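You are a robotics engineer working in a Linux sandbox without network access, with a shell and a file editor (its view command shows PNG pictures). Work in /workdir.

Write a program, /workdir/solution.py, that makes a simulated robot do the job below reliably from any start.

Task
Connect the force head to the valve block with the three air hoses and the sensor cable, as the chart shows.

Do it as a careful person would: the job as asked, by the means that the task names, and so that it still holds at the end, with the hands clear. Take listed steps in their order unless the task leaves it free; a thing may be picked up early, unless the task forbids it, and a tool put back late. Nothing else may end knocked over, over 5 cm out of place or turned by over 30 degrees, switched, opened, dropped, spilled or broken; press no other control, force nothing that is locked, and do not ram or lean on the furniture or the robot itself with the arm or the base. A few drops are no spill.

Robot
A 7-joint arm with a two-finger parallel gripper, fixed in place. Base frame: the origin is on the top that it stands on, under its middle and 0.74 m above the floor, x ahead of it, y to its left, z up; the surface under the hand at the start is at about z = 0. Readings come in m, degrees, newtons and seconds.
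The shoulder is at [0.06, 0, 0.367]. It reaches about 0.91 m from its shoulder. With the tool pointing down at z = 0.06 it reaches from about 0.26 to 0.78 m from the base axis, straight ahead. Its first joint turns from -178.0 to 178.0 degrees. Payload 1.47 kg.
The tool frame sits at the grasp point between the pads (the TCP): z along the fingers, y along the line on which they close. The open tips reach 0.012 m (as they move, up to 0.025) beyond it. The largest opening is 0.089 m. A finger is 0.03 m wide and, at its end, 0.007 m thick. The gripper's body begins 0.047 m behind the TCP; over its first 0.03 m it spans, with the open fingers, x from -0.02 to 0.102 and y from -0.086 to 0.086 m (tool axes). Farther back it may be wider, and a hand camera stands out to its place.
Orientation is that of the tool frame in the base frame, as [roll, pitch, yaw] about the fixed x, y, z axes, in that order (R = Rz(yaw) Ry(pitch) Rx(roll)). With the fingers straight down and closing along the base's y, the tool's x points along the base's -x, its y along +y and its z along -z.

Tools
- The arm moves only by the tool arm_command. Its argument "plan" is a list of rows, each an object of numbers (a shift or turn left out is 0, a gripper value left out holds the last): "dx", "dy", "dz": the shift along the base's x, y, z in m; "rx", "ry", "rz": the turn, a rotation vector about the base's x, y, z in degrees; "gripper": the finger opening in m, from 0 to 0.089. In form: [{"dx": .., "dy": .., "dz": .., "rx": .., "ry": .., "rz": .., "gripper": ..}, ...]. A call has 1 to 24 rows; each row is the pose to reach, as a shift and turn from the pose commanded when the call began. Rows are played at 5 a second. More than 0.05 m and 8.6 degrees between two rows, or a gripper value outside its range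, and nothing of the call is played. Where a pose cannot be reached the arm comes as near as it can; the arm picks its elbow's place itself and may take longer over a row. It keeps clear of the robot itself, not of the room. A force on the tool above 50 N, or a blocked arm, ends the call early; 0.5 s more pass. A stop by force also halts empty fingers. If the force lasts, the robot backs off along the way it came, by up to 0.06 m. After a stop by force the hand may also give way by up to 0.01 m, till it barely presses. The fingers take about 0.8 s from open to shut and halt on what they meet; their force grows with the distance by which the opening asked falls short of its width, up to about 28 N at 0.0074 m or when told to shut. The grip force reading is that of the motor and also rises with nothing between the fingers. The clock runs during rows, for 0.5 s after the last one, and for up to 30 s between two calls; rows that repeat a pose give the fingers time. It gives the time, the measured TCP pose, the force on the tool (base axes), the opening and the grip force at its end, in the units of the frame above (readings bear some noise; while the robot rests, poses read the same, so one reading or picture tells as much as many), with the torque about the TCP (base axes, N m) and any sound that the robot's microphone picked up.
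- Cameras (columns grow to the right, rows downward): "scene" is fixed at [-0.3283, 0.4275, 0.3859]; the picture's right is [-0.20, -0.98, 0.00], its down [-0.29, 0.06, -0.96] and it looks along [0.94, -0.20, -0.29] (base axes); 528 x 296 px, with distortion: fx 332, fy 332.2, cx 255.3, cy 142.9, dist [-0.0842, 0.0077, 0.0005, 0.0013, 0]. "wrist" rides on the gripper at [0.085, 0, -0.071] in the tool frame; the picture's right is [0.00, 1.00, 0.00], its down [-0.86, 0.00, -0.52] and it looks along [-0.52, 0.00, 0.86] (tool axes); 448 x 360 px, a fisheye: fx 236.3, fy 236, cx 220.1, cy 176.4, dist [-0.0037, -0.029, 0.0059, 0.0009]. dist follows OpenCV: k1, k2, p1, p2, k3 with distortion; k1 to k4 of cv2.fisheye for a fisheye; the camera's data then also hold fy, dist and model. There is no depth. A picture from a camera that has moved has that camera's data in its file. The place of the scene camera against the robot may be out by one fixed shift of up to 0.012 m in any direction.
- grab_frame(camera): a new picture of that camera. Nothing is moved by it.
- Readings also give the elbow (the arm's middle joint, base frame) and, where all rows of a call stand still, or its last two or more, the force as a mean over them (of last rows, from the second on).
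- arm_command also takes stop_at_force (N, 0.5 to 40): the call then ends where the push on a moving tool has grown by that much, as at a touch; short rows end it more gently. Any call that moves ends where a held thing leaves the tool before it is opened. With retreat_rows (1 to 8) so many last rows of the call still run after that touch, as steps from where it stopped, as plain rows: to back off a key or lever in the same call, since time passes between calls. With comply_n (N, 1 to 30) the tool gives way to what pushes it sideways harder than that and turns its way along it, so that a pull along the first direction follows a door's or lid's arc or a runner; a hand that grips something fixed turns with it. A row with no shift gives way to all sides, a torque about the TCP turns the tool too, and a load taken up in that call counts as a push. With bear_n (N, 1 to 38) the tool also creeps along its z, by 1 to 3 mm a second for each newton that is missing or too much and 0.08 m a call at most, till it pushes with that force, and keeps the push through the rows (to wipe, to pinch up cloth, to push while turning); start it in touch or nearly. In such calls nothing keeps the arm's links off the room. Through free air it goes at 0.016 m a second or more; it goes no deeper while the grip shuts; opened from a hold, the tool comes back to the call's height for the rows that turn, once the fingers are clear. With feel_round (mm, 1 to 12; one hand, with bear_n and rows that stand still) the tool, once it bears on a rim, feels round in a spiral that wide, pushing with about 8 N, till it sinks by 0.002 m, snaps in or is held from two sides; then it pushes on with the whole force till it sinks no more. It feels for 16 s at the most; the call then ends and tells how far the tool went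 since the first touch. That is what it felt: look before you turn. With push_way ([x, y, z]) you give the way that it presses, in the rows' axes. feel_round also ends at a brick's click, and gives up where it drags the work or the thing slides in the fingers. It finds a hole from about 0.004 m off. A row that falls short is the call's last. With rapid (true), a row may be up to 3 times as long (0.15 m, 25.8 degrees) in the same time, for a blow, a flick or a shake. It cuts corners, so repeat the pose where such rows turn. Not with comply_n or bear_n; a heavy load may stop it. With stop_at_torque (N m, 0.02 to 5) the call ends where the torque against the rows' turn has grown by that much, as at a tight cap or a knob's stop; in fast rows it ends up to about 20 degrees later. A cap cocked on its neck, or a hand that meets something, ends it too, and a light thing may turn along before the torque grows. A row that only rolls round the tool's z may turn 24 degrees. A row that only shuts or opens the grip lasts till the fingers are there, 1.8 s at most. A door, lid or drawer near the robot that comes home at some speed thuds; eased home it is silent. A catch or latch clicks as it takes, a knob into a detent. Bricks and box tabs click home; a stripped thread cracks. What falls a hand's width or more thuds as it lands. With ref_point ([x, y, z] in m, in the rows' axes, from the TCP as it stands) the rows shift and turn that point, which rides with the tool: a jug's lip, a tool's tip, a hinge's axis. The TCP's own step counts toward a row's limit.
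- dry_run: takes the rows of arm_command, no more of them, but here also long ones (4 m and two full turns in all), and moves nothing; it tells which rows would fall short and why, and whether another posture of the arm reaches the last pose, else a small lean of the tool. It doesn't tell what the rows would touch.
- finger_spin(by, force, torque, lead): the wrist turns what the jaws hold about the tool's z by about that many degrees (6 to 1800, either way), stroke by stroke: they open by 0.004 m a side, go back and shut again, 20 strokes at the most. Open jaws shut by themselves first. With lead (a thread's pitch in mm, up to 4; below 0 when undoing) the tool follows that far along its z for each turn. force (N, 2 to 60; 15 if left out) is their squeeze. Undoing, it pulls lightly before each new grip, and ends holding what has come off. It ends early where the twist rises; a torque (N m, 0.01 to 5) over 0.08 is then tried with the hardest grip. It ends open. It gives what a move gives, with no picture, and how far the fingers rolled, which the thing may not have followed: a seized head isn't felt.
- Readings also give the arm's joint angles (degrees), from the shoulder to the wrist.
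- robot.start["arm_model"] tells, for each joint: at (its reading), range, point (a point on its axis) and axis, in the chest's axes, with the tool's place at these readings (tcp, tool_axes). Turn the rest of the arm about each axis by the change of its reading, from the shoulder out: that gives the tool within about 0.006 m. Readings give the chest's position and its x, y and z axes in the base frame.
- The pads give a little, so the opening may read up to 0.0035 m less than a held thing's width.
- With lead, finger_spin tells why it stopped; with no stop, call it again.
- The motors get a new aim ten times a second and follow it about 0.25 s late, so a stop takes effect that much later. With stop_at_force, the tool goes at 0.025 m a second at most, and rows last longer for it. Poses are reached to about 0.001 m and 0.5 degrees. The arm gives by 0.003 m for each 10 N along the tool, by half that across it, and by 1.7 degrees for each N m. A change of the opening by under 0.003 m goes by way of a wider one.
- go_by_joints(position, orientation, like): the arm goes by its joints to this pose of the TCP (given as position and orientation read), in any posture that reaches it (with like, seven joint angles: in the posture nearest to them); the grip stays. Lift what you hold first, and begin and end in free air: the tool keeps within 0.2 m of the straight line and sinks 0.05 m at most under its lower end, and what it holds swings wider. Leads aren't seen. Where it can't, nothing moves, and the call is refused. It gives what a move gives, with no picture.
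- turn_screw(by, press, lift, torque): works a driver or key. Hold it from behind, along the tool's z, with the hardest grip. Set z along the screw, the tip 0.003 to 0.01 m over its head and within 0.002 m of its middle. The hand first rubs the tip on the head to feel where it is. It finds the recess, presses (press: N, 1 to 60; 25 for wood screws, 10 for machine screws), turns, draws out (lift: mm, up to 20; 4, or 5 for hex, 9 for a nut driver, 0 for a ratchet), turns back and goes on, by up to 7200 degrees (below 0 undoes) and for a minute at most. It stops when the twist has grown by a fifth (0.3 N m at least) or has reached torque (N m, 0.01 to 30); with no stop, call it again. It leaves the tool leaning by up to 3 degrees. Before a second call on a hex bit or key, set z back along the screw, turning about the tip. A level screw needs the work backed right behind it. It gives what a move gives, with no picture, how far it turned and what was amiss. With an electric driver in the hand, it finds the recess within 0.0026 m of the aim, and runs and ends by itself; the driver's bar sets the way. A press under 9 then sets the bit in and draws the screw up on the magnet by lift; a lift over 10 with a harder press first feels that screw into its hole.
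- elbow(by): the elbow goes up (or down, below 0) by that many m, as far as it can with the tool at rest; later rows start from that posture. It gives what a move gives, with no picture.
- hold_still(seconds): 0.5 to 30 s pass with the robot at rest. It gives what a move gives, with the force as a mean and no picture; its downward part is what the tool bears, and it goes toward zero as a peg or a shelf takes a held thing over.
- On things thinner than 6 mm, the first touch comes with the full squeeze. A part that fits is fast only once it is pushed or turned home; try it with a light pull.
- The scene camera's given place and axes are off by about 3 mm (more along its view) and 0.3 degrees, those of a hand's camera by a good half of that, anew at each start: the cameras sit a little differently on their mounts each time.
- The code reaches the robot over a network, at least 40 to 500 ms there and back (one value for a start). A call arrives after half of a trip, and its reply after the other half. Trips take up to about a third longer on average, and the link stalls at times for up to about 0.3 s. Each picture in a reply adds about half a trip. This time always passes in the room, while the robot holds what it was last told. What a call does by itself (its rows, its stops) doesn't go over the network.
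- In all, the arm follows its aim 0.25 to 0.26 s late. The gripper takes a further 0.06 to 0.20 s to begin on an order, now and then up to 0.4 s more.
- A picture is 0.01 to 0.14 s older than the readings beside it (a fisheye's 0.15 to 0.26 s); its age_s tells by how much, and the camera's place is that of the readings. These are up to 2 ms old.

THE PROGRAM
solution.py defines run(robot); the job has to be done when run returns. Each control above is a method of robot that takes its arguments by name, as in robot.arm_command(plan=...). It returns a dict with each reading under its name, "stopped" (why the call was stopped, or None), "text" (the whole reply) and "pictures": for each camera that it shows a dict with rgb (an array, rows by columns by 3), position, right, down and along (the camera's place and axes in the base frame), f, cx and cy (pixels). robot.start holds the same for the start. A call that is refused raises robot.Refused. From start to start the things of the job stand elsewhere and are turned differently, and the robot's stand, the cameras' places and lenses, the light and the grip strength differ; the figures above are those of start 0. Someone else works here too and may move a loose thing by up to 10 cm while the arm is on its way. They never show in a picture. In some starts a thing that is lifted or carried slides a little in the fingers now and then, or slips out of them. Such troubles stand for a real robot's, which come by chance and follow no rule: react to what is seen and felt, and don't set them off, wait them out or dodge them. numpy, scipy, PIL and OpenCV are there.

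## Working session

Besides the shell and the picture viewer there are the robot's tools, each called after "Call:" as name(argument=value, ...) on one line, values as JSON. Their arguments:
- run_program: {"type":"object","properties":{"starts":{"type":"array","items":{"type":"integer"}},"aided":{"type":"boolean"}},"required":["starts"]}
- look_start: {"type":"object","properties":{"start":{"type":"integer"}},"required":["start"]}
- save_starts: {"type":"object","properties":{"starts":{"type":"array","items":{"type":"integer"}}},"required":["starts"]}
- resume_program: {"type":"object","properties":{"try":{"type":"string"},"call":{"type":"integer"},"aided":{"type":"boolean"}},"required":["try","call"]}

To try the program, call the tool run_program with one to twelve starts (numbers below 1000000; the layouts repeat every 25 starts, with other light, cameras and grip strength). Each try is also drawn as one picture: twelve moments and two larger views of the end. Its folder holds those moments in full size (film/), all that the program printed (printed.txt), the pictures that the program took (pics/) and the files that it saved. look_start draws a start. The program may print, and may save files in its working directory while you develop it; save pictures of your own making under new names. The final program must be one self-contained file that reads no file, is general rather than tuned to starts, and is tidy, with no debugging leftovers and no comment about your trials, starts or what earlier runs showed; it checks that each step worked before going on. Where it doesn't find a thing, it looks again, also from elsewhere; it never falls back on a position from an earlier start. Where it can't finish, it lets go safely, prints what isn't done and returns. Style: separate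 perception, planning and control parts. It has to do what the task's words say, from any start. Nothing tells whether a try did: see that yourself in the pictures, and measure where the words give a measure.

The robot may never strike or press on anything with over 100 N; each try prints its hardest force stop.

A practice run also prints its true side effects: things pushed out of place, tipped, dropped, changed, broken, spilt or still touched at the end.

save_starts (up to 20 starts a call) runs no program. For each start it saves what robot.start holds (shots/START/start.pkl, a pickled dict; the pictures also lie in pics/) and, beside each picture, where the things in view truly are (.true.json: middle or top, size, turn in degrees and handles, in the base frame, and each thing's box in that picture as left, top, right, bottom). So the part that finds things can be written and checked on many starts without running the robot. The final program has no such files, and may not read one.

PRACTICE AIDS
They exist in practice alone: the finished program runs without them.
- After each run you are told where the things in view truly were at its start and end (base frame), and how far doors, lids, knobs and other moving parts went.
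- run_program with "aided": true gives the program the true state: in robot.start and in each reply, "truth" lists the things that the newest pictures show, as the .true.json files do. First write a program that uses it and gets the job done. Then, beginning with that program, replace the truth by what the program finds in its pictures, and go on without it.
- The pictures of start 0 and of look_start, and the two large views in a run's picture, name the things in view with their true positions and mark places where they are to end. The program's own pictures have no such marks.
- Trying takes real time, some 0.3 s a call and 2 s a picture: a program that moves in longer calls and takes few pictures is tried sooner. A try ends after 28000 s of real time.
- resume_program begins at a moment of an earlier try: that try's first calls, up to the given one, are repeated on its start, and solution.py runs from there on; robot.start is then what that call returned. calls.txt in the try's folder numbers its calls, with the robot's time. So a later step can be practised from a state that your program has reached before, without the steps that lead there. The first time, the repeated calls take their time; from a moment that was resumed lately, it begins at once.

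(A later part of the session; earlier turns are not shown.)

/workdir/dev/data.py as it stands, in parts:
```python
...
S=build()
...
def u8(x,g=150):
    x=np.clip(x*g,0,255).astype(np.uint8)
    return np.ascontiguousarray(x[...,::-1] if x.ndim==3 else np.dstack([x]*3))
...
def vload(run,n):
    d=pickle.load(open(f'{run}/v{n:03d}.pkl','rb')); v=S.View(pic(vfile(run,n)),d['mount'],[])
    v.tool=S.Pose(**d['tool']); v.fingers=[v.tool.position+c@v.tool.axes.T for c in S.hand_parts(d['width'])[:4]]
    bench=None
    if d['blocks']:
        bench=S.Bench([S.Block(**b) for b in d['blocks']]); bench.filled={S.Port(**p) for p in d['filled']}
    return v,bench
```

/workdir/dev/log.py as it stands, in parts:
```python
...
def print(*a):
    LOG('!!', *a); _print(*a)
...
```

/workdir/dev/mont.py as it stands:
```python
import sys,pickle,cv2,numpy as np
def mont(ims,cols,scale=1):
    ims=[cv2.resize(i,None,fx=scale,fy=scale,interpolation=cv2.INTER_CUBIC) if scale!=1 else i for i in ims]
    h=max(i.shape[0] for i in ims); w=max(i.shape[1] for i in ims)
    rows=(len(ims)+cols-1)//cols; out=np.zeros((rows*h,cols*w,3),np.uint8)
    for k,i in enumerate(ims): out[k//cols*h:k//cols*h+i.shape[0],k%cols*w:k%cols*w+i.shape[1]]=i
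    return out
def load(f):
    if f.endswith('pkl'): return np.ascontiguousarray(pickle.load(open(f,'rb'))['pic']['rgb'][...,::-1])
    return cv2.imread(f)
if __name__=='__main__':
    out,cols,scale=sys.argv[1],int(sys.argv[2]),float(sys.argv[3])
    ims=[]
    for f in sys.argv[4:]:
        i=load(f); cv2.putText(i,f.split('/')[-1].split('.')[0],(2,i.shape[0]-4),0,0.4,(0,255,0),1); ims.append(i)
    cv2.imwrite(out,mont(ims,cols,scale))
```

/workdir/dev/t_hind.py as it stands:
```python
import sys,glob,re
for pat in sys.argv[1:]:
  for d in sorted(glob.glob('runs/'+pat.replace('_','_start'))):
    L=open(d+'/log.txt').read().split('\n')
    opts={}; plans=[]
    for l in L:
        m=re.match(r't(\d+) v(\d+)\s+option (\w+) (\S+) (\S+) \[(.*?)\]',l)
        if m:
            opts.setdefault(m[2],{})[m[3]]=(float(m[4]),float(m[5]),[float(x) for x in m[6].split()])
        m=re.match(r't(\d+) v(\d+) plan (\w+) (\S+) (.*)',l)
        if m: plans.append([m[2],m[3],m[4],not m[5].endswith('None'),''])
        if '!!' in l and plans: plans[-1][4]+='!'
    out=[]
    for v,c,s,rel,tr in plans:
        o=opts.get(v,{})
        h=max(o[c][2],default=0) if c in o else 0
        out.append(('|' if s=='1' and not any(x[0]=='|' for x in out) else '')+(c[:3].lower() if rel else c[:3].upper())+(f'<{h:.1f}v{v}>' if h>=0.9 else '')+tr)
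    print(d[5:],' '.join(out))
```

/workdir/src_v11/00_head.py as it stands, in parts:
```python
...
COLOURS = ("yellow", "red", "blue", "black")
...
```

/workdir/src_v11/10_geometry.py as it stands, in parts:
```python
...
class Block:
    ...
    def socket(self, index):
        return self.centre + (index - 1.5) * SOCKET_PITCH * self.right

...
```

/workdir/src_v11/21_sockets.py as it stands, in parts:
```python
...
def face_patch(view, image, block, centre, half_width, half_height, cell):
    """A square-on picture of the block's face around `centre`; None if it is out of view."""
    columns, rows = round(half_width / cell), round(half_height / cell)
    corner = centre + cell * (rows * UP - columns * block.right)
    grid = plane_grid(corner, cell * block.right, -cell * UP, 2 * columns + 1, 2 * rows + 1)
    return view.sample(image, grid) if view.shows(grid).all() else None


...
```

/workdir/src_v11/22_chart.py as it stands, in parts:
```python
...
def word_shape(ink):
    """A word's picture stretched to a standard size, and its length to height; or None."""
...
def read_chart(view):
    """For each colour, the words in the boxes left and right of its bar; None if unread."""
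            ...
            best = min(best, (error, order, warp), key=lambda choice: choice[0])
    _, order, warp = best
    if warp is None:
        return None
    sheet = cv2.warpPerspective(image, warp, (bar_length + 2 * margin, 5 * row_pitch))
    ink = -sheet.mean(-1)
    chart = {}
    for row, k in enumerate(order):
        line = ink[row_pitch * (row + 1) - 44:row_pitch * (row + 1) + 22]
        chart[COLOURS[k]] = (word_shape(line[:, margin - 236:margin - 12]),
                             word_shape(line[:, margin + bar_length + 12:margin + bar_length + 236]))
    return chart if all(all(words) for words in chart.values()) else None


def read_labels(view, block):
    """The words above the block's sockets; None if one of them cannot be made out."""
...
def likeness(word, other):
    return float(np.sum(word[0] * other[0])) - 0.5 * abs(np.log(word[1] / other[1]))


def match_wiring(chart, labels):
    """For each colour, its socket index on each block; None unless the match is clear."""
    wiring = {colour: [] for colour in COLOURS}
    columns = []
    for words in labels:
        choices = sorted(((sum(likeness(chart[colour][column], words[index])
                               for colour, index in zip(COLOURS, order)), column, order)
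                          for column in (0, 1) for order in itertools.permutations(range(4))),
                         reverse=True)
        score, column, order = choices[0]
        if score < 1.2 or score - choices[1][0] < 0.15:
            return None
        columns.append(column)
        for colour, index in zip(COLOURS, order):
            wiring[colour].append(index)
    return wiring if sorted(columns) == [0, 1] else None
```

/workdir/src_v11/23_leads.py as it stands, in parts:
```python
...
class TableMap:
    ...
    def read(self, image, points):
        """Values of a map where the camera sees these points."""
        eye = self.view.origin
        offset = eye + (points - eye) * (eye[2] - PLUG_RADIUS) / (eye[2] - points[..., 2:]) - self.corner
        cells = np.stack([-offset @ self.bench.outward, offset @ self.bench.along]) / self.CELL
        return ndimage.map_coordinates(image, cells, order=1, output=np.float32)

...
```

View /workdir/tmp/m.png

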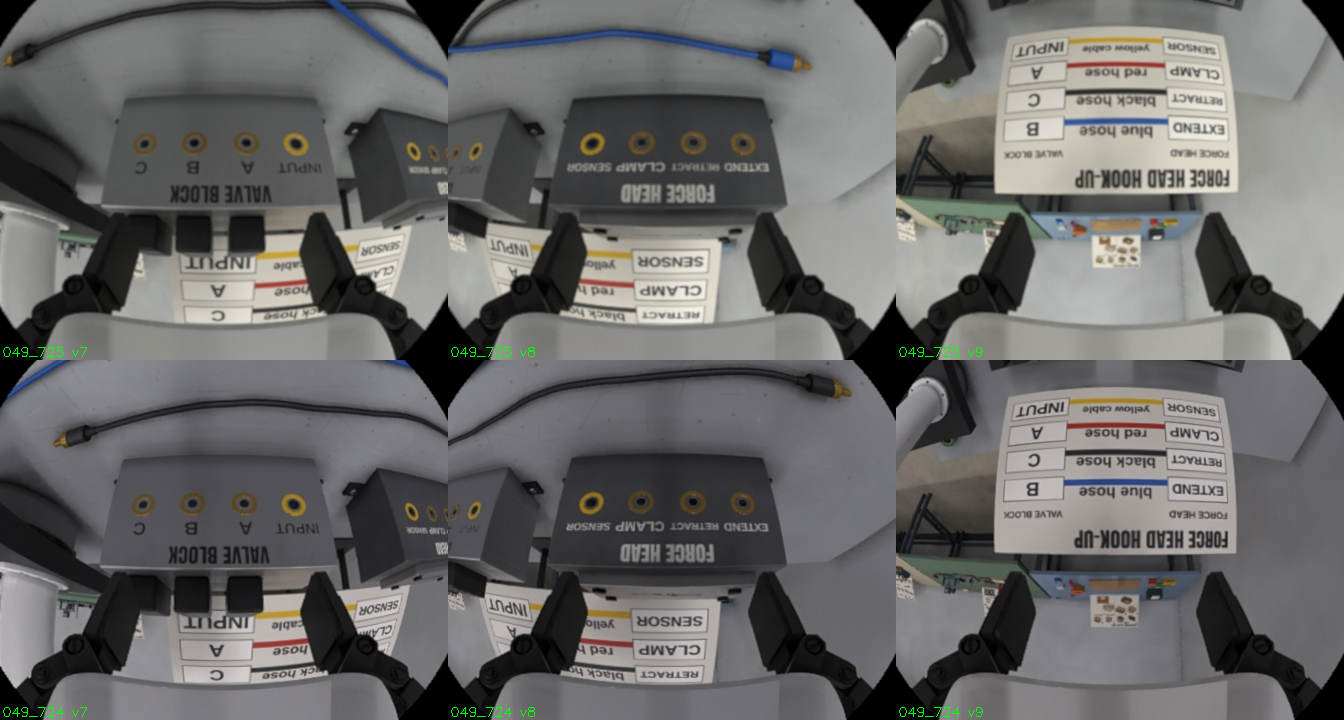

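```bash
cd /workdir && ls dev; cat dev/t_step.py | head -40; cat dev/common.py 2>/dev/null | head -40
```

```text
ba_test.py
base.py
cam.py
data.py
drift.py
exp_main.py
held_cases.py
ins.py
log.py
mk.sh
mont.py
plans.py
reach.py
res.py
show.py
stops.py
survey_main.py
t_ast.py
t_black.py
t_chart.py
t_crowd.py
t_ev.py
t_falseblack.py
t_h.py
t_hand.py
t_held.py
t_hind.py
t_one.py
t_ov.py
t_pitch.py
t_plan.py
t_plug.py
t_pscore.py
t_pull.py
t_relay.py
t_short.py
t_size.py
t_step.py
t_yel.py
x_hang.py
x_push.py
zoom.py
# t_step.py cols scale run:view:side ...
from data import *
import time
W={'yellow':[0,3],'red':[1,2],'blue':[2,0],'black':[3,1]}
def f(x):
    if isinstance(x,S.Grasp): return 'G(%.3f %.3f t%.0f h%.0f s%.0f r%.0f)'%(*x.place[:2],x.pose.tilt,x.heading,x.station*1e3,x.run_in*1e3)+('shallow' if x.shallow else '')+('R' if x.roll else '')
    if isinstance(x,S.Plug): return 'P(%.2f %.2f h%.0f)'%(*x.middle[:2],x.heading)
    if isinstance(x,list): return '['+' '.join(map(f,x))+']'
    return '%.2f'%x if isinstance(x,float) else str(x)
if os.environ.get('V'): S.LOG=lambda *a: print(*map(f,a))
def box(im,v,g,col,pose=None):
    c=(pose or g.landing).fingertips
    for s in (-1,1):
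        P=np.array([(x,s*y,0) for x,y in ((-.015,g.opening/2),(.015,g.opening/2),(.015,g.opening/2+.007),(-.015,g.opening/2+.007),(-.015,g.opening/2))])
        drawpath(im,v,S.level(c+S.turned(P,g.heading)),SC,col)
SC=float(sys.argv[2]); ims=[]
for a in sys.argv[3:]:
    r,n,side=a.split(':'); run='/workdir/runs/'+r.replace('_','_start'); side=int(side)
    v,bench=vload(run,int(n)); t0=time.time(); M=S.TableMap(v,bench)
    ports=[p for p in S.ports_of(bench,W) if p.side==side and not any(q.side==side and q.colour==p.colour for q in bench.filled)]
    sg=[s for s in (S.sight(p,M) for p in ports) if s]; t1=time.time()
    st=S.next_step(sg,{p:S.Record() for p in ports},None)
    print(a,'->',st and (st.port.colour,f(st.grasp),f(st.rest),round(st.hardship,2)),round(t1-t0,1),round(time.time()-t1,1))
    im=cv2.resize(u8(v.rgb),None,fx=SC,fy=SC,interpolation=cv2.INTER_CUBIC)
    for s in sg:
        drawpath(im,v,S.level(s.end.hose,bench.hose_height(s.port.colour,s.end.hose)[:,None]-0.004),SC,(255,255,255))
        if s.end.plug: drawplug(im,v,s.end.plug,SC)
    if st:
        box(im,v,st.grasp,(0,255,0))
        if st.rest: box(im,v,st.rest,(255,0,255)); drawpath(im,v,np.array([st.rest.place,st.plug_place]),SC,(255,0,255))
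    cv2.putText(im,a,(2,im.shape[0]-int(110*SC)),0,0.5,(0,255,0),1); ims.append(im[:int(260*SC)])
cv2.imwrite('tmp/m.png',mont(ims,int(sys.argv[1]),1))
```

```bash
cd /workdir && cat dev/data.py dev/t_chart.py; ls runs | wc -l; nproc
```

```text
import glob,json,cv2,numpy as np,sys,os,types,re,pickle
sys.path.insert(0,os.path.dirname(__file__))
from mont import mont
np.set_printoptions(precision=4,suppress=True,linewidth=170)
def build():
    src=''.join(open(f).read() for f in sorted(glob.glob('/workdir/src/*.py')))
    open('/workdir/tmp/built.py','w').write(src)
    m=types.ModuleType('S'); sys.modules['S']=m; m.DEBUG=[]; m.LOG=lambda *a:None; exec(compile(src,'/workdir/tmp/built.py','exec'),m.__dict__); return m
S=build()
def pic(f):
    d=json.load(open(f[:-4]+'.json')); d['rgb']=cv2.imread(f)[...,::-1]; return d
def pics(run): return sorted(glob.glob(f'{run}/pics/*_wrist.png'))[1:]
SURV=sorted(glob.glob('/workdir/runs/00[78]_start*'))
def survey(run):
    c=run+'/cal.pkl'
    F=pics(run)
    if not os.path.exists(c):
        V=[view(f) for f in F[:6]]
        b,m,n=S.calibrate(V,S.find_blocks(V[0])); pickle.dump(([(x.centre,x.inward) for x in b],m),open(c,'wb'))
    b,m=pickle.load(open(c,'rb'))
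    return [S.Block(*x) for x in b],m,F
def u8(x,g=150):
    x=np.clip(x*g,0,255).astype(np.uint8)
    return np.ascontiguousarray(x[...,::-1] if x.ndim==3 else np.dstack([x]*3))
def truth(start):
    return json.load(open(f'/workdir/shots/{start}/pics/000_scene.true.json'))['things']
def toolpose(v):
    """tool position/axes from a view's given camera"""
    l=np.radians(S.CAMERA_LEAN)
    C=np.array([[0,1,0],[-np.cos(l),0,-np.sin(l)],[-np.sin(l),0,np.cos(l)]]).T
    A=v.given_axes@C.T
    return v.given_origin-A@S.CAMERA_IN_TOOL,A
def handparts(v,w):
    p,A=toolpose(v); return [p+c@A.T for c in S.hand_parts(w)[:4]]
def drawplug(im,v,p,sc=1,col=(0,255,0)):
    a,b=(v.project(np.array([p.tip,p.point(0.053)]))+.5)*sc-.5
    cv2.line(im,tuple((a*16).astype(int)),tuple((b*16).astype(int)),col,1,cv2.LINE_AA,4); cv2.circle(im,tuple((a*16).astype(int)),32,col,1,cv2.LINE_AA,4)

def view(f,m=np.zeros(6),w=0.089):
    v=S.View(pic(f),m,[]); v.fingers=handparts(v,w); return v
def drawpath(im,v,P,sc=1,col=(0,255,255)):
    cv2.polylines(im,[(((v.project(P)+.5)*sc-.5)*16).astype(np.int32)],False,col,1,cv2.LINE_AA,4)
def vfile(run,n): return sorted(glob.glob(f'{run}/pics/*_wrist.png'))[n]
def vload(run,n):
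    d=pickle.load(open(f'{run}/v{n:03d}.pkl','rb')); v=S.View(pic(vfile(run,n)),d['mount'],[])
    v.tool=S.Pose(**d['tool']); v.fingers=[v.tool.position+c@v.tool.axes.T for c in S.hand_parts(d['width'])[:4]]
    bench=None
    if d['blocks']:
        bench=S.Bench([S.Block(**b) for b in d['blocks']]); bench.filled={S.Port(**p) for p in d['filled']}
    return v,bench
from data import *
ims=[];labs=[]
for run in SURV:
    b,m,F=survey(run); S.DEBUG.clear()
    c=S.read_chart(S.View(pic(F[6]),m)); 
    if S.DEBUG: ims.append(u8(S.DEBUG[0],200))
    S.DEBUG.clear()
    L=[S.read_labels(S.View(pic(F[2+k]),m),b[k]) for k in (0,1)]
    labs+= [u8(x) for x in S.DEBUG]
    print(run[-8:],c is not None,[l is not None for l in L],end=' ')
    print(S.match_wiring(c,L) if c and all(L) else None)
a=mont(ims[:6],3,0.56); b=mont(labs,8)
cv2.imwrite('tmp/a.png',mont([a,b],1))
160
2
```

```bash
cd /workdir && cat > dev/t_words.py <<'E'
from data import *
import itertools
W={'yellow':[0,3],'red':[1,2],'blue':[2,0],'black':[3,1]}
runs=[r for r in sorted(glob.glob('/workdir/runs/*_start*')) if os.path.exists(r+'/v009.pkl') and os.path.exists(r+'/v007.pkl')]
good=[]
for run in runs:
    try:
        (a,b),(c,_),(d,_)=vload(run,7),vload(run,8),vload(run,9)
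    except Exception as e: continue
    if b is None or abs(d.tool.position[2]-0.5)>0.03 or abs(a.tool.tilt-36)>2: continue
    good.append(run)
    ch=S.read_chart(d); L=[S.read_labels(v,k) for v,k in zip((a,c),b.blocks)]
    if not(ch and all(L)): print(run[-12:],'unread'); continue
    out=[]
    for k,words in enumerate(L):
        col=1-k
        sc={o:sum(S.likeness(ch[c_][col],words[i]) for c_,i in zip(S.COLOURS,o)) for o in itertools.permutations(range(4))}
        t=tuple(W[c_][k] for c_ in S.COLOURS)
        out+= [sc[t], sc[t]-max(v for o,v in sc.items() if o!=t)]
    print(run[-12:],np.round(out,2),'!!!' if min(out[1],out[3])<0.15 else '')
pickle.dump(good,open('tmp/word_runs.pkl','wb'))
E
time python dev/t_words.py
```

```text
s/011_start0 [3.46 0.86 1.2  0.13] !!!
/011_start15 [3.08 1.01 2.04 0.61] 
s/011_start8 [3.19 0.98 2.5  1.06] 
s/011_start9 [1.89 0.68 3.   1.4 ] 
012_start100 [3.12 1.12 2.31 0.83] 
012_start108 [2.06 0.57 1.29 0.18] 
012_start109 [3.56 0.92 1.08 0.38] 
012_start110 [3.27 0.92 2.86 1.19] 
012_start111 [3.42 0.94 1.22 0.05] !!!
012_start115 [3.49 0.98 1.93 0.75] 
012_start118 [3.57 0.93 2.06 0.78] 
012_start123 [3.49 0.94 2.69 1.03] 
017_start200 [3.33 1.   1.57 0.53] 
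017_start208 [3.37 0.99 3.   1.41] 
017_start209 [2.9  1.08 2.   0.82] 
017_start210 [3.55 0.98 1.99 0.62] 
017_start211 [3.1  1.12 2.21 0.96] 
017_start215 [3.24 1.1  2.46 1.14] 
017_start218 [3.57 0.97 1.41 0.18] 
017_start223 [3.13 1.   2.35 1.13] 
020_start301 [3.46 1.   2.49 1.11] 
020_start302 [3.28 1.06 2.39 1.03] 
020_start303 [3.09 0.98 2.42 1.05] 
020_start304 [3.34 0.98 2.55 0.95] 
020_start305 [3.25 1.11 2.2  1.02] 
020_start306 [3.07 1.01 2.39 1.05] 
020_start307 [3.59 0.88 2.47 1.06] 
020_start312 [3.   1.   1.54 0.44] 
020_start313 [3.35 0.96 1.73 0.42] 
020_start314 [3.44 0.97 2.33 1.08] 
020_start316 [3.23 1.06 1.47 0.43] 
020_start317 [3.   1.01 2.13 0.77] 
022_start408 [3.2  0.89 2.21 0.68] 
022_start409 [3.58 0.93 1.7  0.58] 
022_start410 [3.33 0.9  1.43 0.18] 
022_start411 [2.98 1.04 1.91 0.6 ] 
022_start413 [3.43 0.91 2.31 1.05] 
022_start415 [3.35 1.03 2.11 0.92] 
022_start418 [3.25 1.03 1.61 0.31] 
022_start419 [3.22 0.98 2.69 1.28] 
022_start420 [2.02 0.59 3.05 1.44] 
022_start421 [3.61 0.91 1.85 0.71] 
022_start422 [3.26 1.   1.56 0.22] 
022_start424 [2.99 1.03 2.28 0.96] 
024_start500 [3.33 0.96 2.46 1.17] 
024_start501 [3.27 1.06 2.33 1.11] 
024_start502 [3.53 0.91 1.45 0.36] 
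024_start503 [2.79 1.17 2.03 0.54] 
024_start504 [3.56 0.86 1.99 0.59] 
024_start505 [3.24 1.   2.32 1.  ] 
024_start506 [3.5  0.96 1.71 0.36] 
024_start508 [3.31 1.06 1.25 0.25] 
024_start511 [3.54 0.93 2.31 0.83] 
024_start513 [3.34 0.97 2.2  0.73] 
024_start518 [3.01 1.15 1.44 0.08] !!!
024_start523 [3.28 0.98 1.97 0.65] 
031_start600 [3.46 0.96 1.93 0.69] 
031_start601 [3.13 1.05 2.03 0.87] 
031_start602 [3.39 0.99 2.66 1.23] 
031_start603 [2.98 1.02 1.69 0.23] 
031_start604 [2.98 0.99 2.26 0.9 ] 
031_start605 [2.97 1.11 1.48 0.26] 
031_start606 [3.21 0.92 2.05 0.57] 
031_start607 [3.46 0.92 1.68 0.46] 
031_start608 [3.4  0.96 3.01 1.37] 
031_start609 [3.49 0.83 2.77 1.36] 
031_start610 [3.15 1.06 1.84 0.48] 
031_start611 [3.51 0.99 2.68 1.19] 
035_start612 [3.32 1.1  2.28 1.  ] 
035_start613 [3.15 1.18 2.25 0.98] 
035_start614 [3.24 0.93 2.58 1.18] 
035_start615 [3.23 1.07 2.66 1.27] 
035_start616 [3.37 0.89 2.12 0.73] 
035_start617 [3.43 0.97 1.67 0.46] 
035_start618 [3.21 0.98 2.3  1.12] 
035_start619 [2.93 0.59 1.07 0.17] 
035_start620 [3.36 0.89 2.24 0.82] 
035_start621 [ 3.    1.18  0.98 -0.02] !!!
035_start627 [3.29 0.93 2.86 1.3 ] 
035_start633 [1.84 0.7  2.02 0.6 ] 
044_start700 [3.08 1.15 1.56 0.28] 
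044_start701 [3.38 1.   2.32 0.95] 
044_start702 [3.33 0.99 1.03 0.08] !!!
044_start703 [3.24 1.05 1.86 0.45] 
044_start704 [3.45 1.02 2.23 1.  ] 
044_start705 [3.31 1.1  2.35 1.01] 
044_start706 [1.67 0.62 1.38 0.25] 
044_start707 [2.89 1.07 1.57 0.51] 
044_start708 [3.52 0.83 2.43 1.17] 
044_start709 [3.29 1.06 2.5  0.99] 
044_start711 [3.02 1.   2.61 1.21] 
044_start714 [3.35 1.04 1.13 0.08] !!!
047_start710 [3.48 0.98 1.61 0.38] 
047_start712 [3.51 0.98 1.32 0.11] !!!
047_start713 [3.02 0.96 2.28 0.98] 
047_start715 [3.07 1.01 2.28 1.11] 
047_start716 [3.4  1.01 2.54 1.17] 
047_start717 [3.08 1.07 2.28 1.07] 
047_start718 [3.66 1.   1.48 0.11] !!!
047_start719 [3.33 0.92 2.78 1.29] 
047_start720 [3.45 1.09 1.77 0.56] 
047_start721 [3.24 1.01 2.04 0.81] 
047_start722 [3.41 1.05 2.42 1.11] 
047_start723 [3.42 1.05 1.77 0.51] 
049_start724 [3.41 0.95 1.74 0.46] 
049_start725 [ 3.07  1.17  1.02 -0.23] !!!
049_start726 [3.4  1.02 1.97 0.72] 
049_start727 [3.46 0.83 2.05 0.76] 
049_start728 [2.51 0.53 1.67 0.43] 
049_start729 [3.38 1.03 2.5  1.17] 
049_start730 [3.37 0.95 2.51 1.19] 
049_start731 [3.38 0.82 2.96 1.41] 
049_start732 [3.22 0.93 2.26 0.95] 
049_start733 [3.25 0.98 1.16 0.3 ] 
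049_start735 [3.64 1.05 2.07 0.87] 
049_start739 [3.21 1.05 1.54 0.47] 
real	1m29.805s
user	1m19.632s
sys	0m5.070s
```

```bash
cd /workdir && cat > dev/t_words2.py <<'E'
from data import *
ims=[]
orig=S.word_shape
for a in sys.argv[1:]:
    run='/workdir/runs/'+a.replace('_','_start')
    (a_,b),(c,_),(d,_)=vload(run,7),vload(run,8),vload(run,9)
    got=[]
    def ws(ink):
        r=orig(ink); got.append((ink,r)); return r
    S.word_shape=ws
    ch=S.read_chart(d); S.read_labels(c,b.blocks[1])
    def n(x,w=224): 
        x=(x-x.min())/np.ptp(x); return u8(x,255)
    left=got[0:8:2]; lab=got[8:]
    for L in (left,[lab[i] for i in (0,1,2,3)]):
        for ink,r in L:
            im=np.zeros((140,230,3),np.uint8); x=n(ink); im[:x.shape[0],:x.shape[1]]=x
            s=cv2.resize(n(r[0]),None,fx=2,fy=2); im[90:122,:192]=s
            cv2.putText(im,'%s %.2f'%(a,r[1]),(2,136),0,0.4,(0,255,0),1); ims.append(im)
cv2.imwrite('tmp/m.png',mont(ims,8,0.8))
E
python dev/t_words2.py 049_725 035_621 044_702 044_714 049_731 047_718 012_108
```

```text
(no output)
```

View /workdir/tmp/m.png

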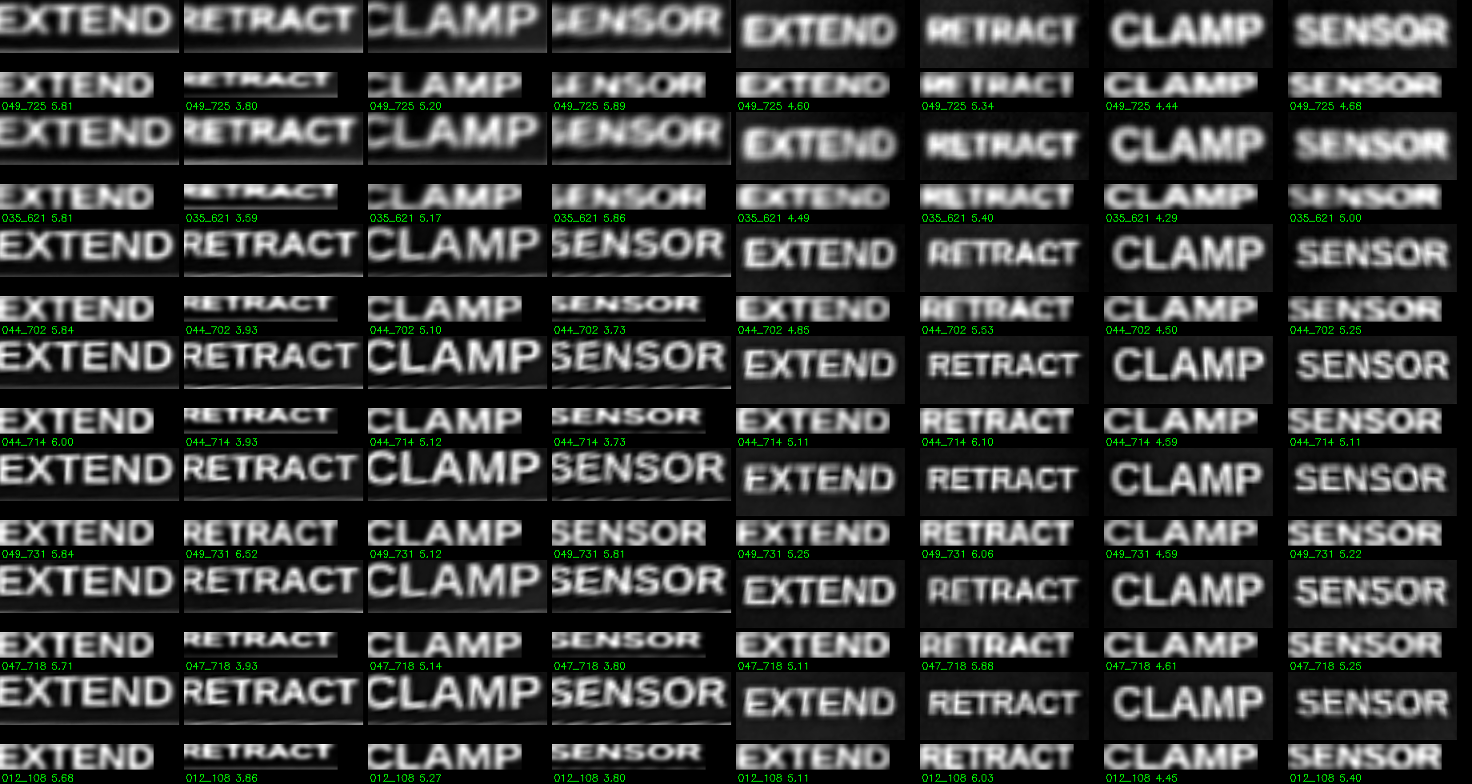

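```bash
cd /workdir && cat > dev/t_words3.py <<'E'
from data import *
ims=[]
wp=cv2.warpPerspective
for a in sys.argv[1:]:
    run='/workdir/runs/'+a.replace('_','_start')
    d,_=vload(run,9)
    got=[]
    def w(*x,**k):
        r=wp(*x,**k); got.append(r); return r
    cv2.warpPerspective=w
    S.read_chart(d); im=u8(got[0],190)
    for row in range(4):
        for x0,x1 in ((300-236,300-12),(712,936)): cv2.rectangle(im,(x0,112*(row+1)-44),(x1,112*(row+1)+22),(0,255,0),1)
    ims.append(im)
cv2.imwrite('tmp/m.png',mont(ims,2,0.75))
E
python dev/t_words3.py 049_725 044_702 049_731 012_108
```

```text
(no output)
```

View /workdir/tmp/m.png

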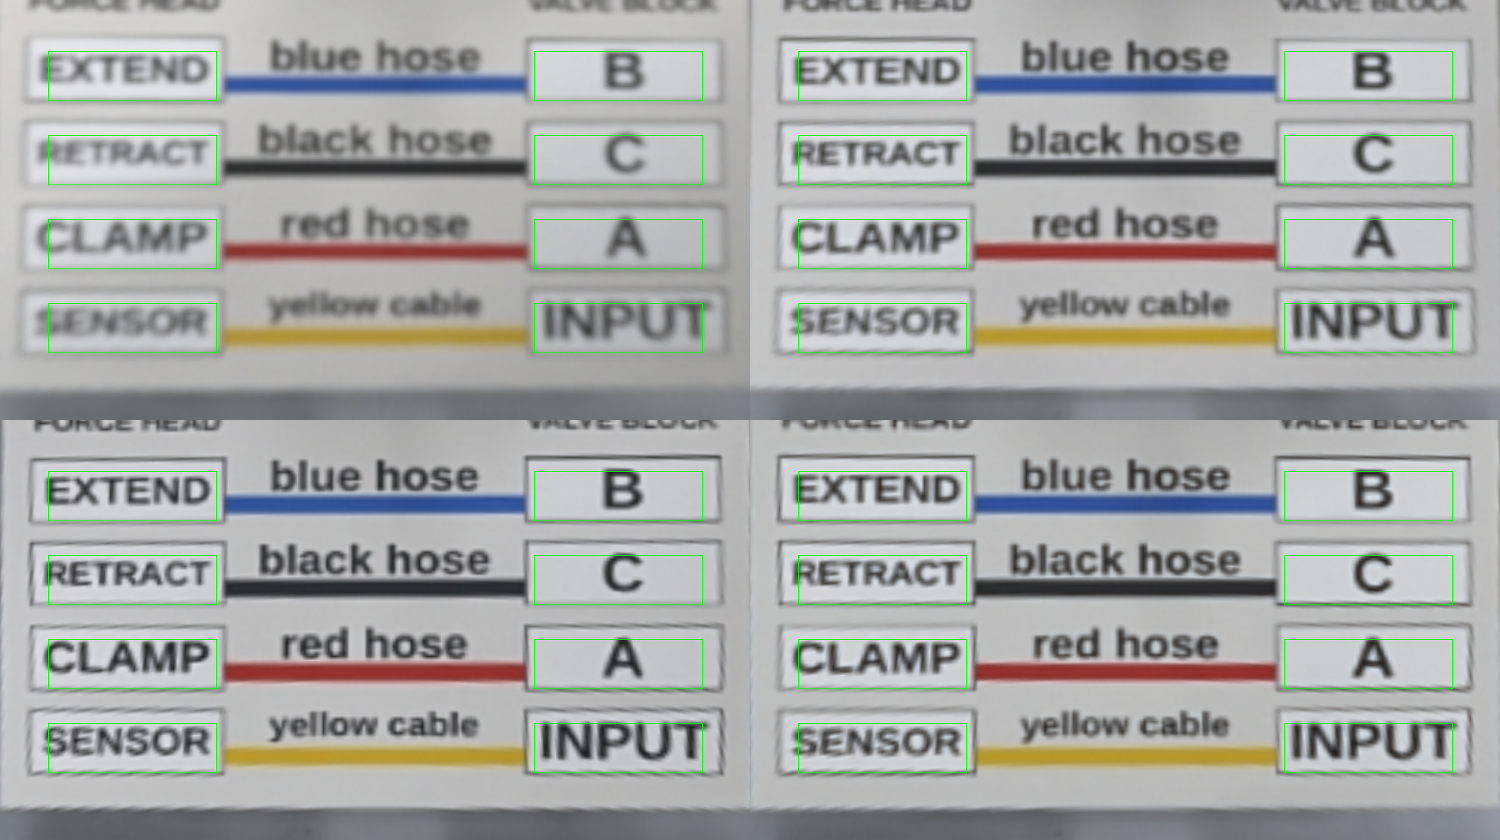

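```bash
cd /workdir && cat > dev/x_words_cache.py <<'E'
from data import *
runs=pickle.load(open('tmp/word_runs.pkl','rb'))
wp=cv2.warpPerspective; out=[]
for run in runs:
    (a,b),(c,_),(d,_)=vload(run,7),vload(run,8),vload(run,9)
    got=[]
    def w(*x,**k):
        r=wp(*x,**k); got.append(r); return r
    cv2.warpPerspective=w
    ch=S.read_chart(d)
    P=[[S.face_patch(v,v.rgb.mean(-1),k,k.socket(i)+0.022*S.UP,S.SOCKET_PITCH/2,0.0085,0.0002) for i in range(4)] for v,k in zip((a,c),b.blocks)]
    out.append((run[-12:],got[0].mean(-1),list(ch),P))
pickle.dump(out,open('tmp/words.pkl','wb'))
E
python dev/x_words_cache.py
cat > dev/x_words.py <<'E'
from data import *
import itertools
from scipy import optimize
W={'yellow':[0,3],'red':[1,2],'blue':[2,0],'black':[3,1]}
D=pickle.load(open('tmp/words.pkl','rb'))
def lab(p):
    face=np.median(p[[0,-1]]); return (p-face)/face*(1 if p.mean()>face else -1)
def crops(sheet,order):
    ink=-sheet; ch={}
    for row,k in enumerate(order):
        line=ink[112*(row+1)-54:112*(row+1)+13]
        ch[k]=(line[:,300-254:300-8],line[:,708:700+254])
    return ch
def ev(shape,like,name):
    R=[]
    for run,sheet,order,P in D:
        ch={k:[shape(x) for x in v] for k,v in crops(sheet,order).items()}
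        out=[]
        for k in (0,1):
            words=[shape(lab(p)) for p in P[k]]
            M={(c,col,i):like(ch[c][col],words[i]) for c in S.COLOURS for col in (0,1) for i in range(4)}
            sc={(col,o):sum(M[c,col,i] for c,i in zip(S.COLOURS,o)) for col in (0,1) for o in itertools.permutations(range(4))}
            t=(1-k,tuple(W[c][k] for c in S.COLOURS))
            out+=[sc[t],sc[t]-max(v for o,v in sc.items() if o!=t),min(M[c,1-k,W[c][k]] for c in S.COLOURS)]
        R.append(out)
    R=np.array(R); print(name,'min',R.min(0).round(2),'p10',np.percentile(R,10,axis=0).round(2),'med',np.median(R,0).round(2),[D[i][0] for i in R.argmin(0)[[1,4]]])
if __name__=='__main__':
    ev(S.word_shape,S.likeness,'crop only')
E
python dev/x_words.py
```

```text
crop only min [3.36 0.82 0.68 2.94 0.89 0.48] p10 [3.54 0.91 0.83 3.13 1.08 0.65] med [3.63 1.01 0.88 3.32 1.31 0.77] ['031_start609', '024_start503']
```

```bash
cd /workdir && python - <<'E'
p='src/22_chart.py'; s=open(p).read()
old='''        line = ink[row_pitch * (row + 1) - 44:row_pitch * (row + 1) + 22]
        chart[COLOURS[k]] = (word_shape(line[:, margin - 236:margin - 12]),
                             word_shape(line[:, margin + bar_length + 12:margin + bar_length + 236]))
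'''
new='''        line = ink[row_pitch * (row + 1) - 54:row_pitch * (row + 1) + 13]
        chart[COLOURS[k]] = (word_shape(line[:, margin - 254:margin - 8]),
                             word_shape(line[:, margin + bar_length + 8:margin + bar_length + 254]))
'''
assert old in s; s=s.replace(old,new)
old="if score < 1.2 or score - choices[1][0] < 0.15:"
assert old in s; s=s.replace(old,"if score < 2.0 or score - choices[1][0] < 0.45:")
open(p,'w').write(s)
E
python dev/t_words.py > tmp/words.txt; wc -l tmp/words.txt; grep -c -E '!!!|unread' tmp/words.txt; grep -E '725|621' tmp/words.txt
python dev/t_hind.py '049_*'; grep -v option runs/049_start739/log.txt | grep -E "plan|!!|grip|carried|down|seen" | head -70
```

```text
116 tmp/words.txt
0
035_start621 [3.52 1.17 3.01 1.04] 
049_start725 [3.65 1.17 3.1  0.94] 
049_start724 blu bla YEL RED BLU BLA |yel YEL RED BLA BLU!
049_start725 bla RED YEL BLU BLA |blu BLU RED YEL BLA!
049_start726 bla YEL RED BLU BLA |YEL RED BLA! bla bla BLA BLU!
049_start727 yel bla YEL RED BLA<1.0v22> BLU |YEL BLA<1.1v36> RED<1.2v40> BLU!
049_start728 yel YEL RED BLU<1.0v20> BLA |yel YEL RED! BLA RED blu BLU!
049_start729 blu yel<1.2v13> YEL RED BLU BLA |yel YEL RED BLU BLA!
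049_start730 yel red RED<1.5v15> YEL<1.6v19> bla BLA<1.0v25> BLU |yel YEL RED BLA BLU!
049_start731 yel YEL<1.5v14> RED<1.6v18> bla BLA BLU |yel YEL RED BLA BLU!
049_start732 blu yel YEL RED BLU BLA |yel YEL RED bla! bla! BLU<1.5v47> BLA!
049_start733 yel yel YEL<1.0v17> BLA RED BLU |bla<2.1v33> yel YEL RED BLA BLU!
049_start735 yel blu bla bla bla! bla YEL red RED BLU BLA |bla BLA YEL RED BLU!
049_start739 red blu yel YEL! RED<1.0v21> yel! yel! BLA<1.0v30> BLU<1.5v34> yel! yel! yel! yel! |blu red RED YEL BLA BLU YEL!
t44 v10 plan red -1  G(0.196 0.300 t0 h-169 st0.077 f-169 r0) G(0.192 0.319 t0 h-184 st0.077 f-184 r0)
t52 v11 seen G(0.195 0.301 t0 h-170 st0.077 f-170 r0) 1.46 [49.20 -5.60 17.30 157.30 3.00 28.30 52.80]
t60 v11 down 0.30 0.0000 [0.80 0.20 0.30]
t62 v11 grip [0.20 0.30 0.0254] 0.0051
t72 v11 carried True False 0.192 0.319 0.045 h-184 [0.40 0.0000 -0.30] 0.0051 False
t81 v12 plan blue -1  G(0.196 0.216 t0 h-184 st0.125 f-184 r0) G(0.314 0.209 t0 h-184 st0.125 f-184 r0)
t90 v13 seen G(0.196 0.215 t0 h-182 st0.125 f-182 r0) 1.75 [42.10 -21.20 19.80 171.40 14.30 29.60 51.90]
t97 v13 down 0.50 0.0000 [-0.70 0.0000 -0.70]
t100 v13 grip [0.20 0.22 0.0265] 0.0055
t115 v13 carried True False 0.314 0.209 0.045 h-184 [0.50 0.60 -0.80] 0.0055 False
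t126 v14 plan yellow -1  G(0.463 0.153 t0 h-171 st0.181 f-171 r0) G(0.518 0.218 t0 h-186 st0.181 f-186 r0)
t134 v15 seen G(0.463 0.154 t0 h-171 st0.181 f-171 r0) 2.09 [35.30 11.20 -14.20 136.90 5.30 32.40 8.20]
t142 v15 down 0.30 0.0000 [-0.70 -0.70 -0.30]
t144 v15 grip [0.46 0.15 0.0261] 0.0044
t158 v15 carried True False 0.518 0.218 0.045 h-186 [-0.20 0.60 1.00] 0.0044 False
t168 v16 plan yellow -1  G(0.325 0.200 t0 h-202 st0.035 f-202 r30) None
t177 v17 seen G(0.324 0.200 t0 h-200 st0.035 f-200 r40) 0.63 [29.60 -4.80 7.80 156.80 1.40 28.10 58.60]
t183 v17 down 0.30 0.0000 [-0.10 1.00 1.40]
t210 v20 grip [0.35 0.19 0.0274] 0.0187
t210 v20 !! Trouble with the yellow lead's plug on the near block: the fingers did not close on it alone.
t218 v21 plan red -1  G(0.149 0.322 t0 h-187 st0.035 f-187 r0) None
t226 v22 seen G(0.149 0.323 t0 h-187 st0.035 f-187 r0) 0.0000 [40.90 -5.50 34.80 156.60 6.50 27.90 76.50]
t233 v22 down 0.40 0.0000 [-0.40 -0.20 0.0000]
t239 v23 grip [0.15 0.32 0.0262] 0.0147
t270 v25 plan yellow -1  G(0.356 0.187 t0 h-223 st0.035 f-223 r30)shallowR G(0.345 0.234 t0 h-208 st0.035 f-208 r0)
t279 v26 seen G(0.354 0.186 t0 h-200 st0.035 f-200 r20)shallowR 2.19 [35.00 11.30 -0.20 133.70 -5.10 54.70 81.40]
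t283 v27 seen G(0.355 0.185 t0 h-200 st0.035 f-200 r20)shallowR 2.19 [36.40 9.40 2.00 136.70 -13.20 52.00 68.70]
t290 v27 down 5.71 0.0000 [-0.40 -0.40 3.80]
t290 v27 !! Trouble with the yellow lead's plug on the near block: the fingers came down on something.
t298 v28 plan yellow -1  G(0.487 0.130 t0 h-12 st0.181 f-192 r0) G(0.585 0.194 t0 h-12 st0.181 f-192 r0)
t306 v29 seen G(0.488 0.131 t0 h-15 st0.181 f-195 r0) 2.19 [35.60 14.10 -18.50 133.20 7.90 34.20 -156.70]
t313 v29 down 3.50 0.0000 [0.40 -0.50 0.60]
t313 v29 !! Trouble with the yellow lead's plug on the near block: the fingers came down on something.
t321 v30 plan black -1  G(0.311 0.286 t0 h-182 st0.035 f-182 r0) None
t329 v31 seen G(0.310 0.285 t0 h-183 st0.035 f-183 r0) 0.0000 [43.00 3.00 5.80 147.50 -0.80 29.50 51.20]
t336 v31 down 0.30 0.0000 [-0.70 0.0000 0.20]
t343 v32 grip [0.31 0.29 0.0258] 0.0149
t371 v34 plan blue -1  G(0.259 0.223 t0 h-195 st0.035 f-195 r20) None
t379 v35 seen G(0.258 0.223 t0 h-196 st0.035 f-196 r0) 0.0001 [30.70 -11.70 19.30 163.60 8.10 27.70 57.70]
t386 v35 down 0.30 0.0000 [0.0000 -0.40 1.70]
t392 v36 grip [0.26 0.22 0.0253] 0.0148
t429 v39 plan yellow -1  G(0.345 0.186 t0 h-214 st0.035 f-214 r-8)shallowR G(0.240 0.219 t0 h-199 st0.035 f-199 r0)
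t437 v40 seen G(0.343 0.187 t0 h-214 st0.035 f-214 r-8)shallowR 6.48 [43.00 9.40 -6.10 136.60 -6.70 53.20 75.70]
t443 v40 down 9.01 0.0000 [-0.50 0.50 4.40]
t443 v40 !! Trouble with the yellow lead's plug on the near block: the fingers came down on something.
t460 v42 plan yellow -1  G(0.345 0.186 t0 h-215 st0.035 f-215 r-8)shallowR G(0.285 0.249 t0 h-200 st0.035 f-200 r0)
t466 v43 seen G(0.343 0.187 t0 h-214 st0.035 f-214 r-8)shallowR 6.35 [35.40 9.40 1.50 136.50 -7.70 53.40 77.30]
t472 v43 down 9.81 0.0000 [0.10 -0.90 4.80]
t472 v43 !! Trouble with the yellow lead's plug on the near block: the fingers came down on something.
t487 v45 plan yellow -1  G(0.345 0.186 t0 h-214 st0.035 f-214 r-8)shallowR G(0.240 0.219 t0 h-199 st0.035 f-199 r0)
t494 v46 seen G(0.344 0.187 t0 h-214 st0.035 f-214 r-8)shallowR 6.16 [40.60 9.10 -3.30 136.60 -7.30 53.70 76.40]
t502 v46 down 4.01 0.0000 [-0.20 -2.80 7.90]
t502 v46 !! Trouble with the yellow lead's plug on the near block: the fingers came down on something.
t518 v48 plan yellow -1  G(0.342 0.185 t0 h-213 st0.035 f-213 r-8)shallowR G(0.240 0.219 t0 h-198 st0.035 f-198 r0)
t524 v49 seen G(0.341 0.186 t0 h-213 st0.035 f-213 r-8)shallowR 6.32 [36.30 9.20 1.20 137.00 -8.70 53.10 76.20]
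t532 v49 down 3.51 0.0000 [-1.30 -1.70 7.40]
t532 v49 !! Trouble with the yellow lead's plug on the near block: the fingers came down on something.
t542 v50 plan blue 1  G(0.633 0.184 t0 h-29 st0.117 f-29 r0) G(0.649 0.238 t0 h-12 st0.117 f-12 r0)
t549 v51 seen G(0.638 0.185 t0 h-22 st0.122 f-28 r0) 2.05 [8.30 38.00 11.70 94.50 -9.70 48.50 -126.90]
t557 v51 down 0.30 0.0000 [-0.50 0.10 0.10]
t560 v51 grip [0.64 0.18 0.0263] 0.0051
t574 v51 carried True False 0.649 0.238 0.045 h-12 [-0.30 -0.70 0.20] 0.0051 False
t583 v52 plan red 1  G(0.661 0.380 t0 h18 st0.101 f18 r0) G(0.696 0.273 t0 h-9 st0.101 f-9 r0)
t591 v53 seen G(0.660 0.381 t0 h18 st0.101 f18 r0) 1.61 [23.50 66.10 21.00 45.90 -20.10 70.70 -158.60]
t599 v53 down 0.50 0.0000 [-0.90 0.10 -0.20]
t602 v53 grip [0.66 0.38 0.0266] 0.0058
t617 v53 carried True False 0.696 0.273 0.045 h-9 [-0.20 0.40 -0.70] 0.0058 False
t626 v54 plan red 1  G(0.760 0.261 t14 h-12 st0.035 f-12 r0) None
t635 v55 seen G(0.760 0.261 t14 h-12 st0.035 f-12 r0) 0.14 [16.30 60.50 12.00 57.90 -23.30 52.50 -134.00]
t642 v55 down 0.0138 14.00 [-0.50 0.40 0.60]
```

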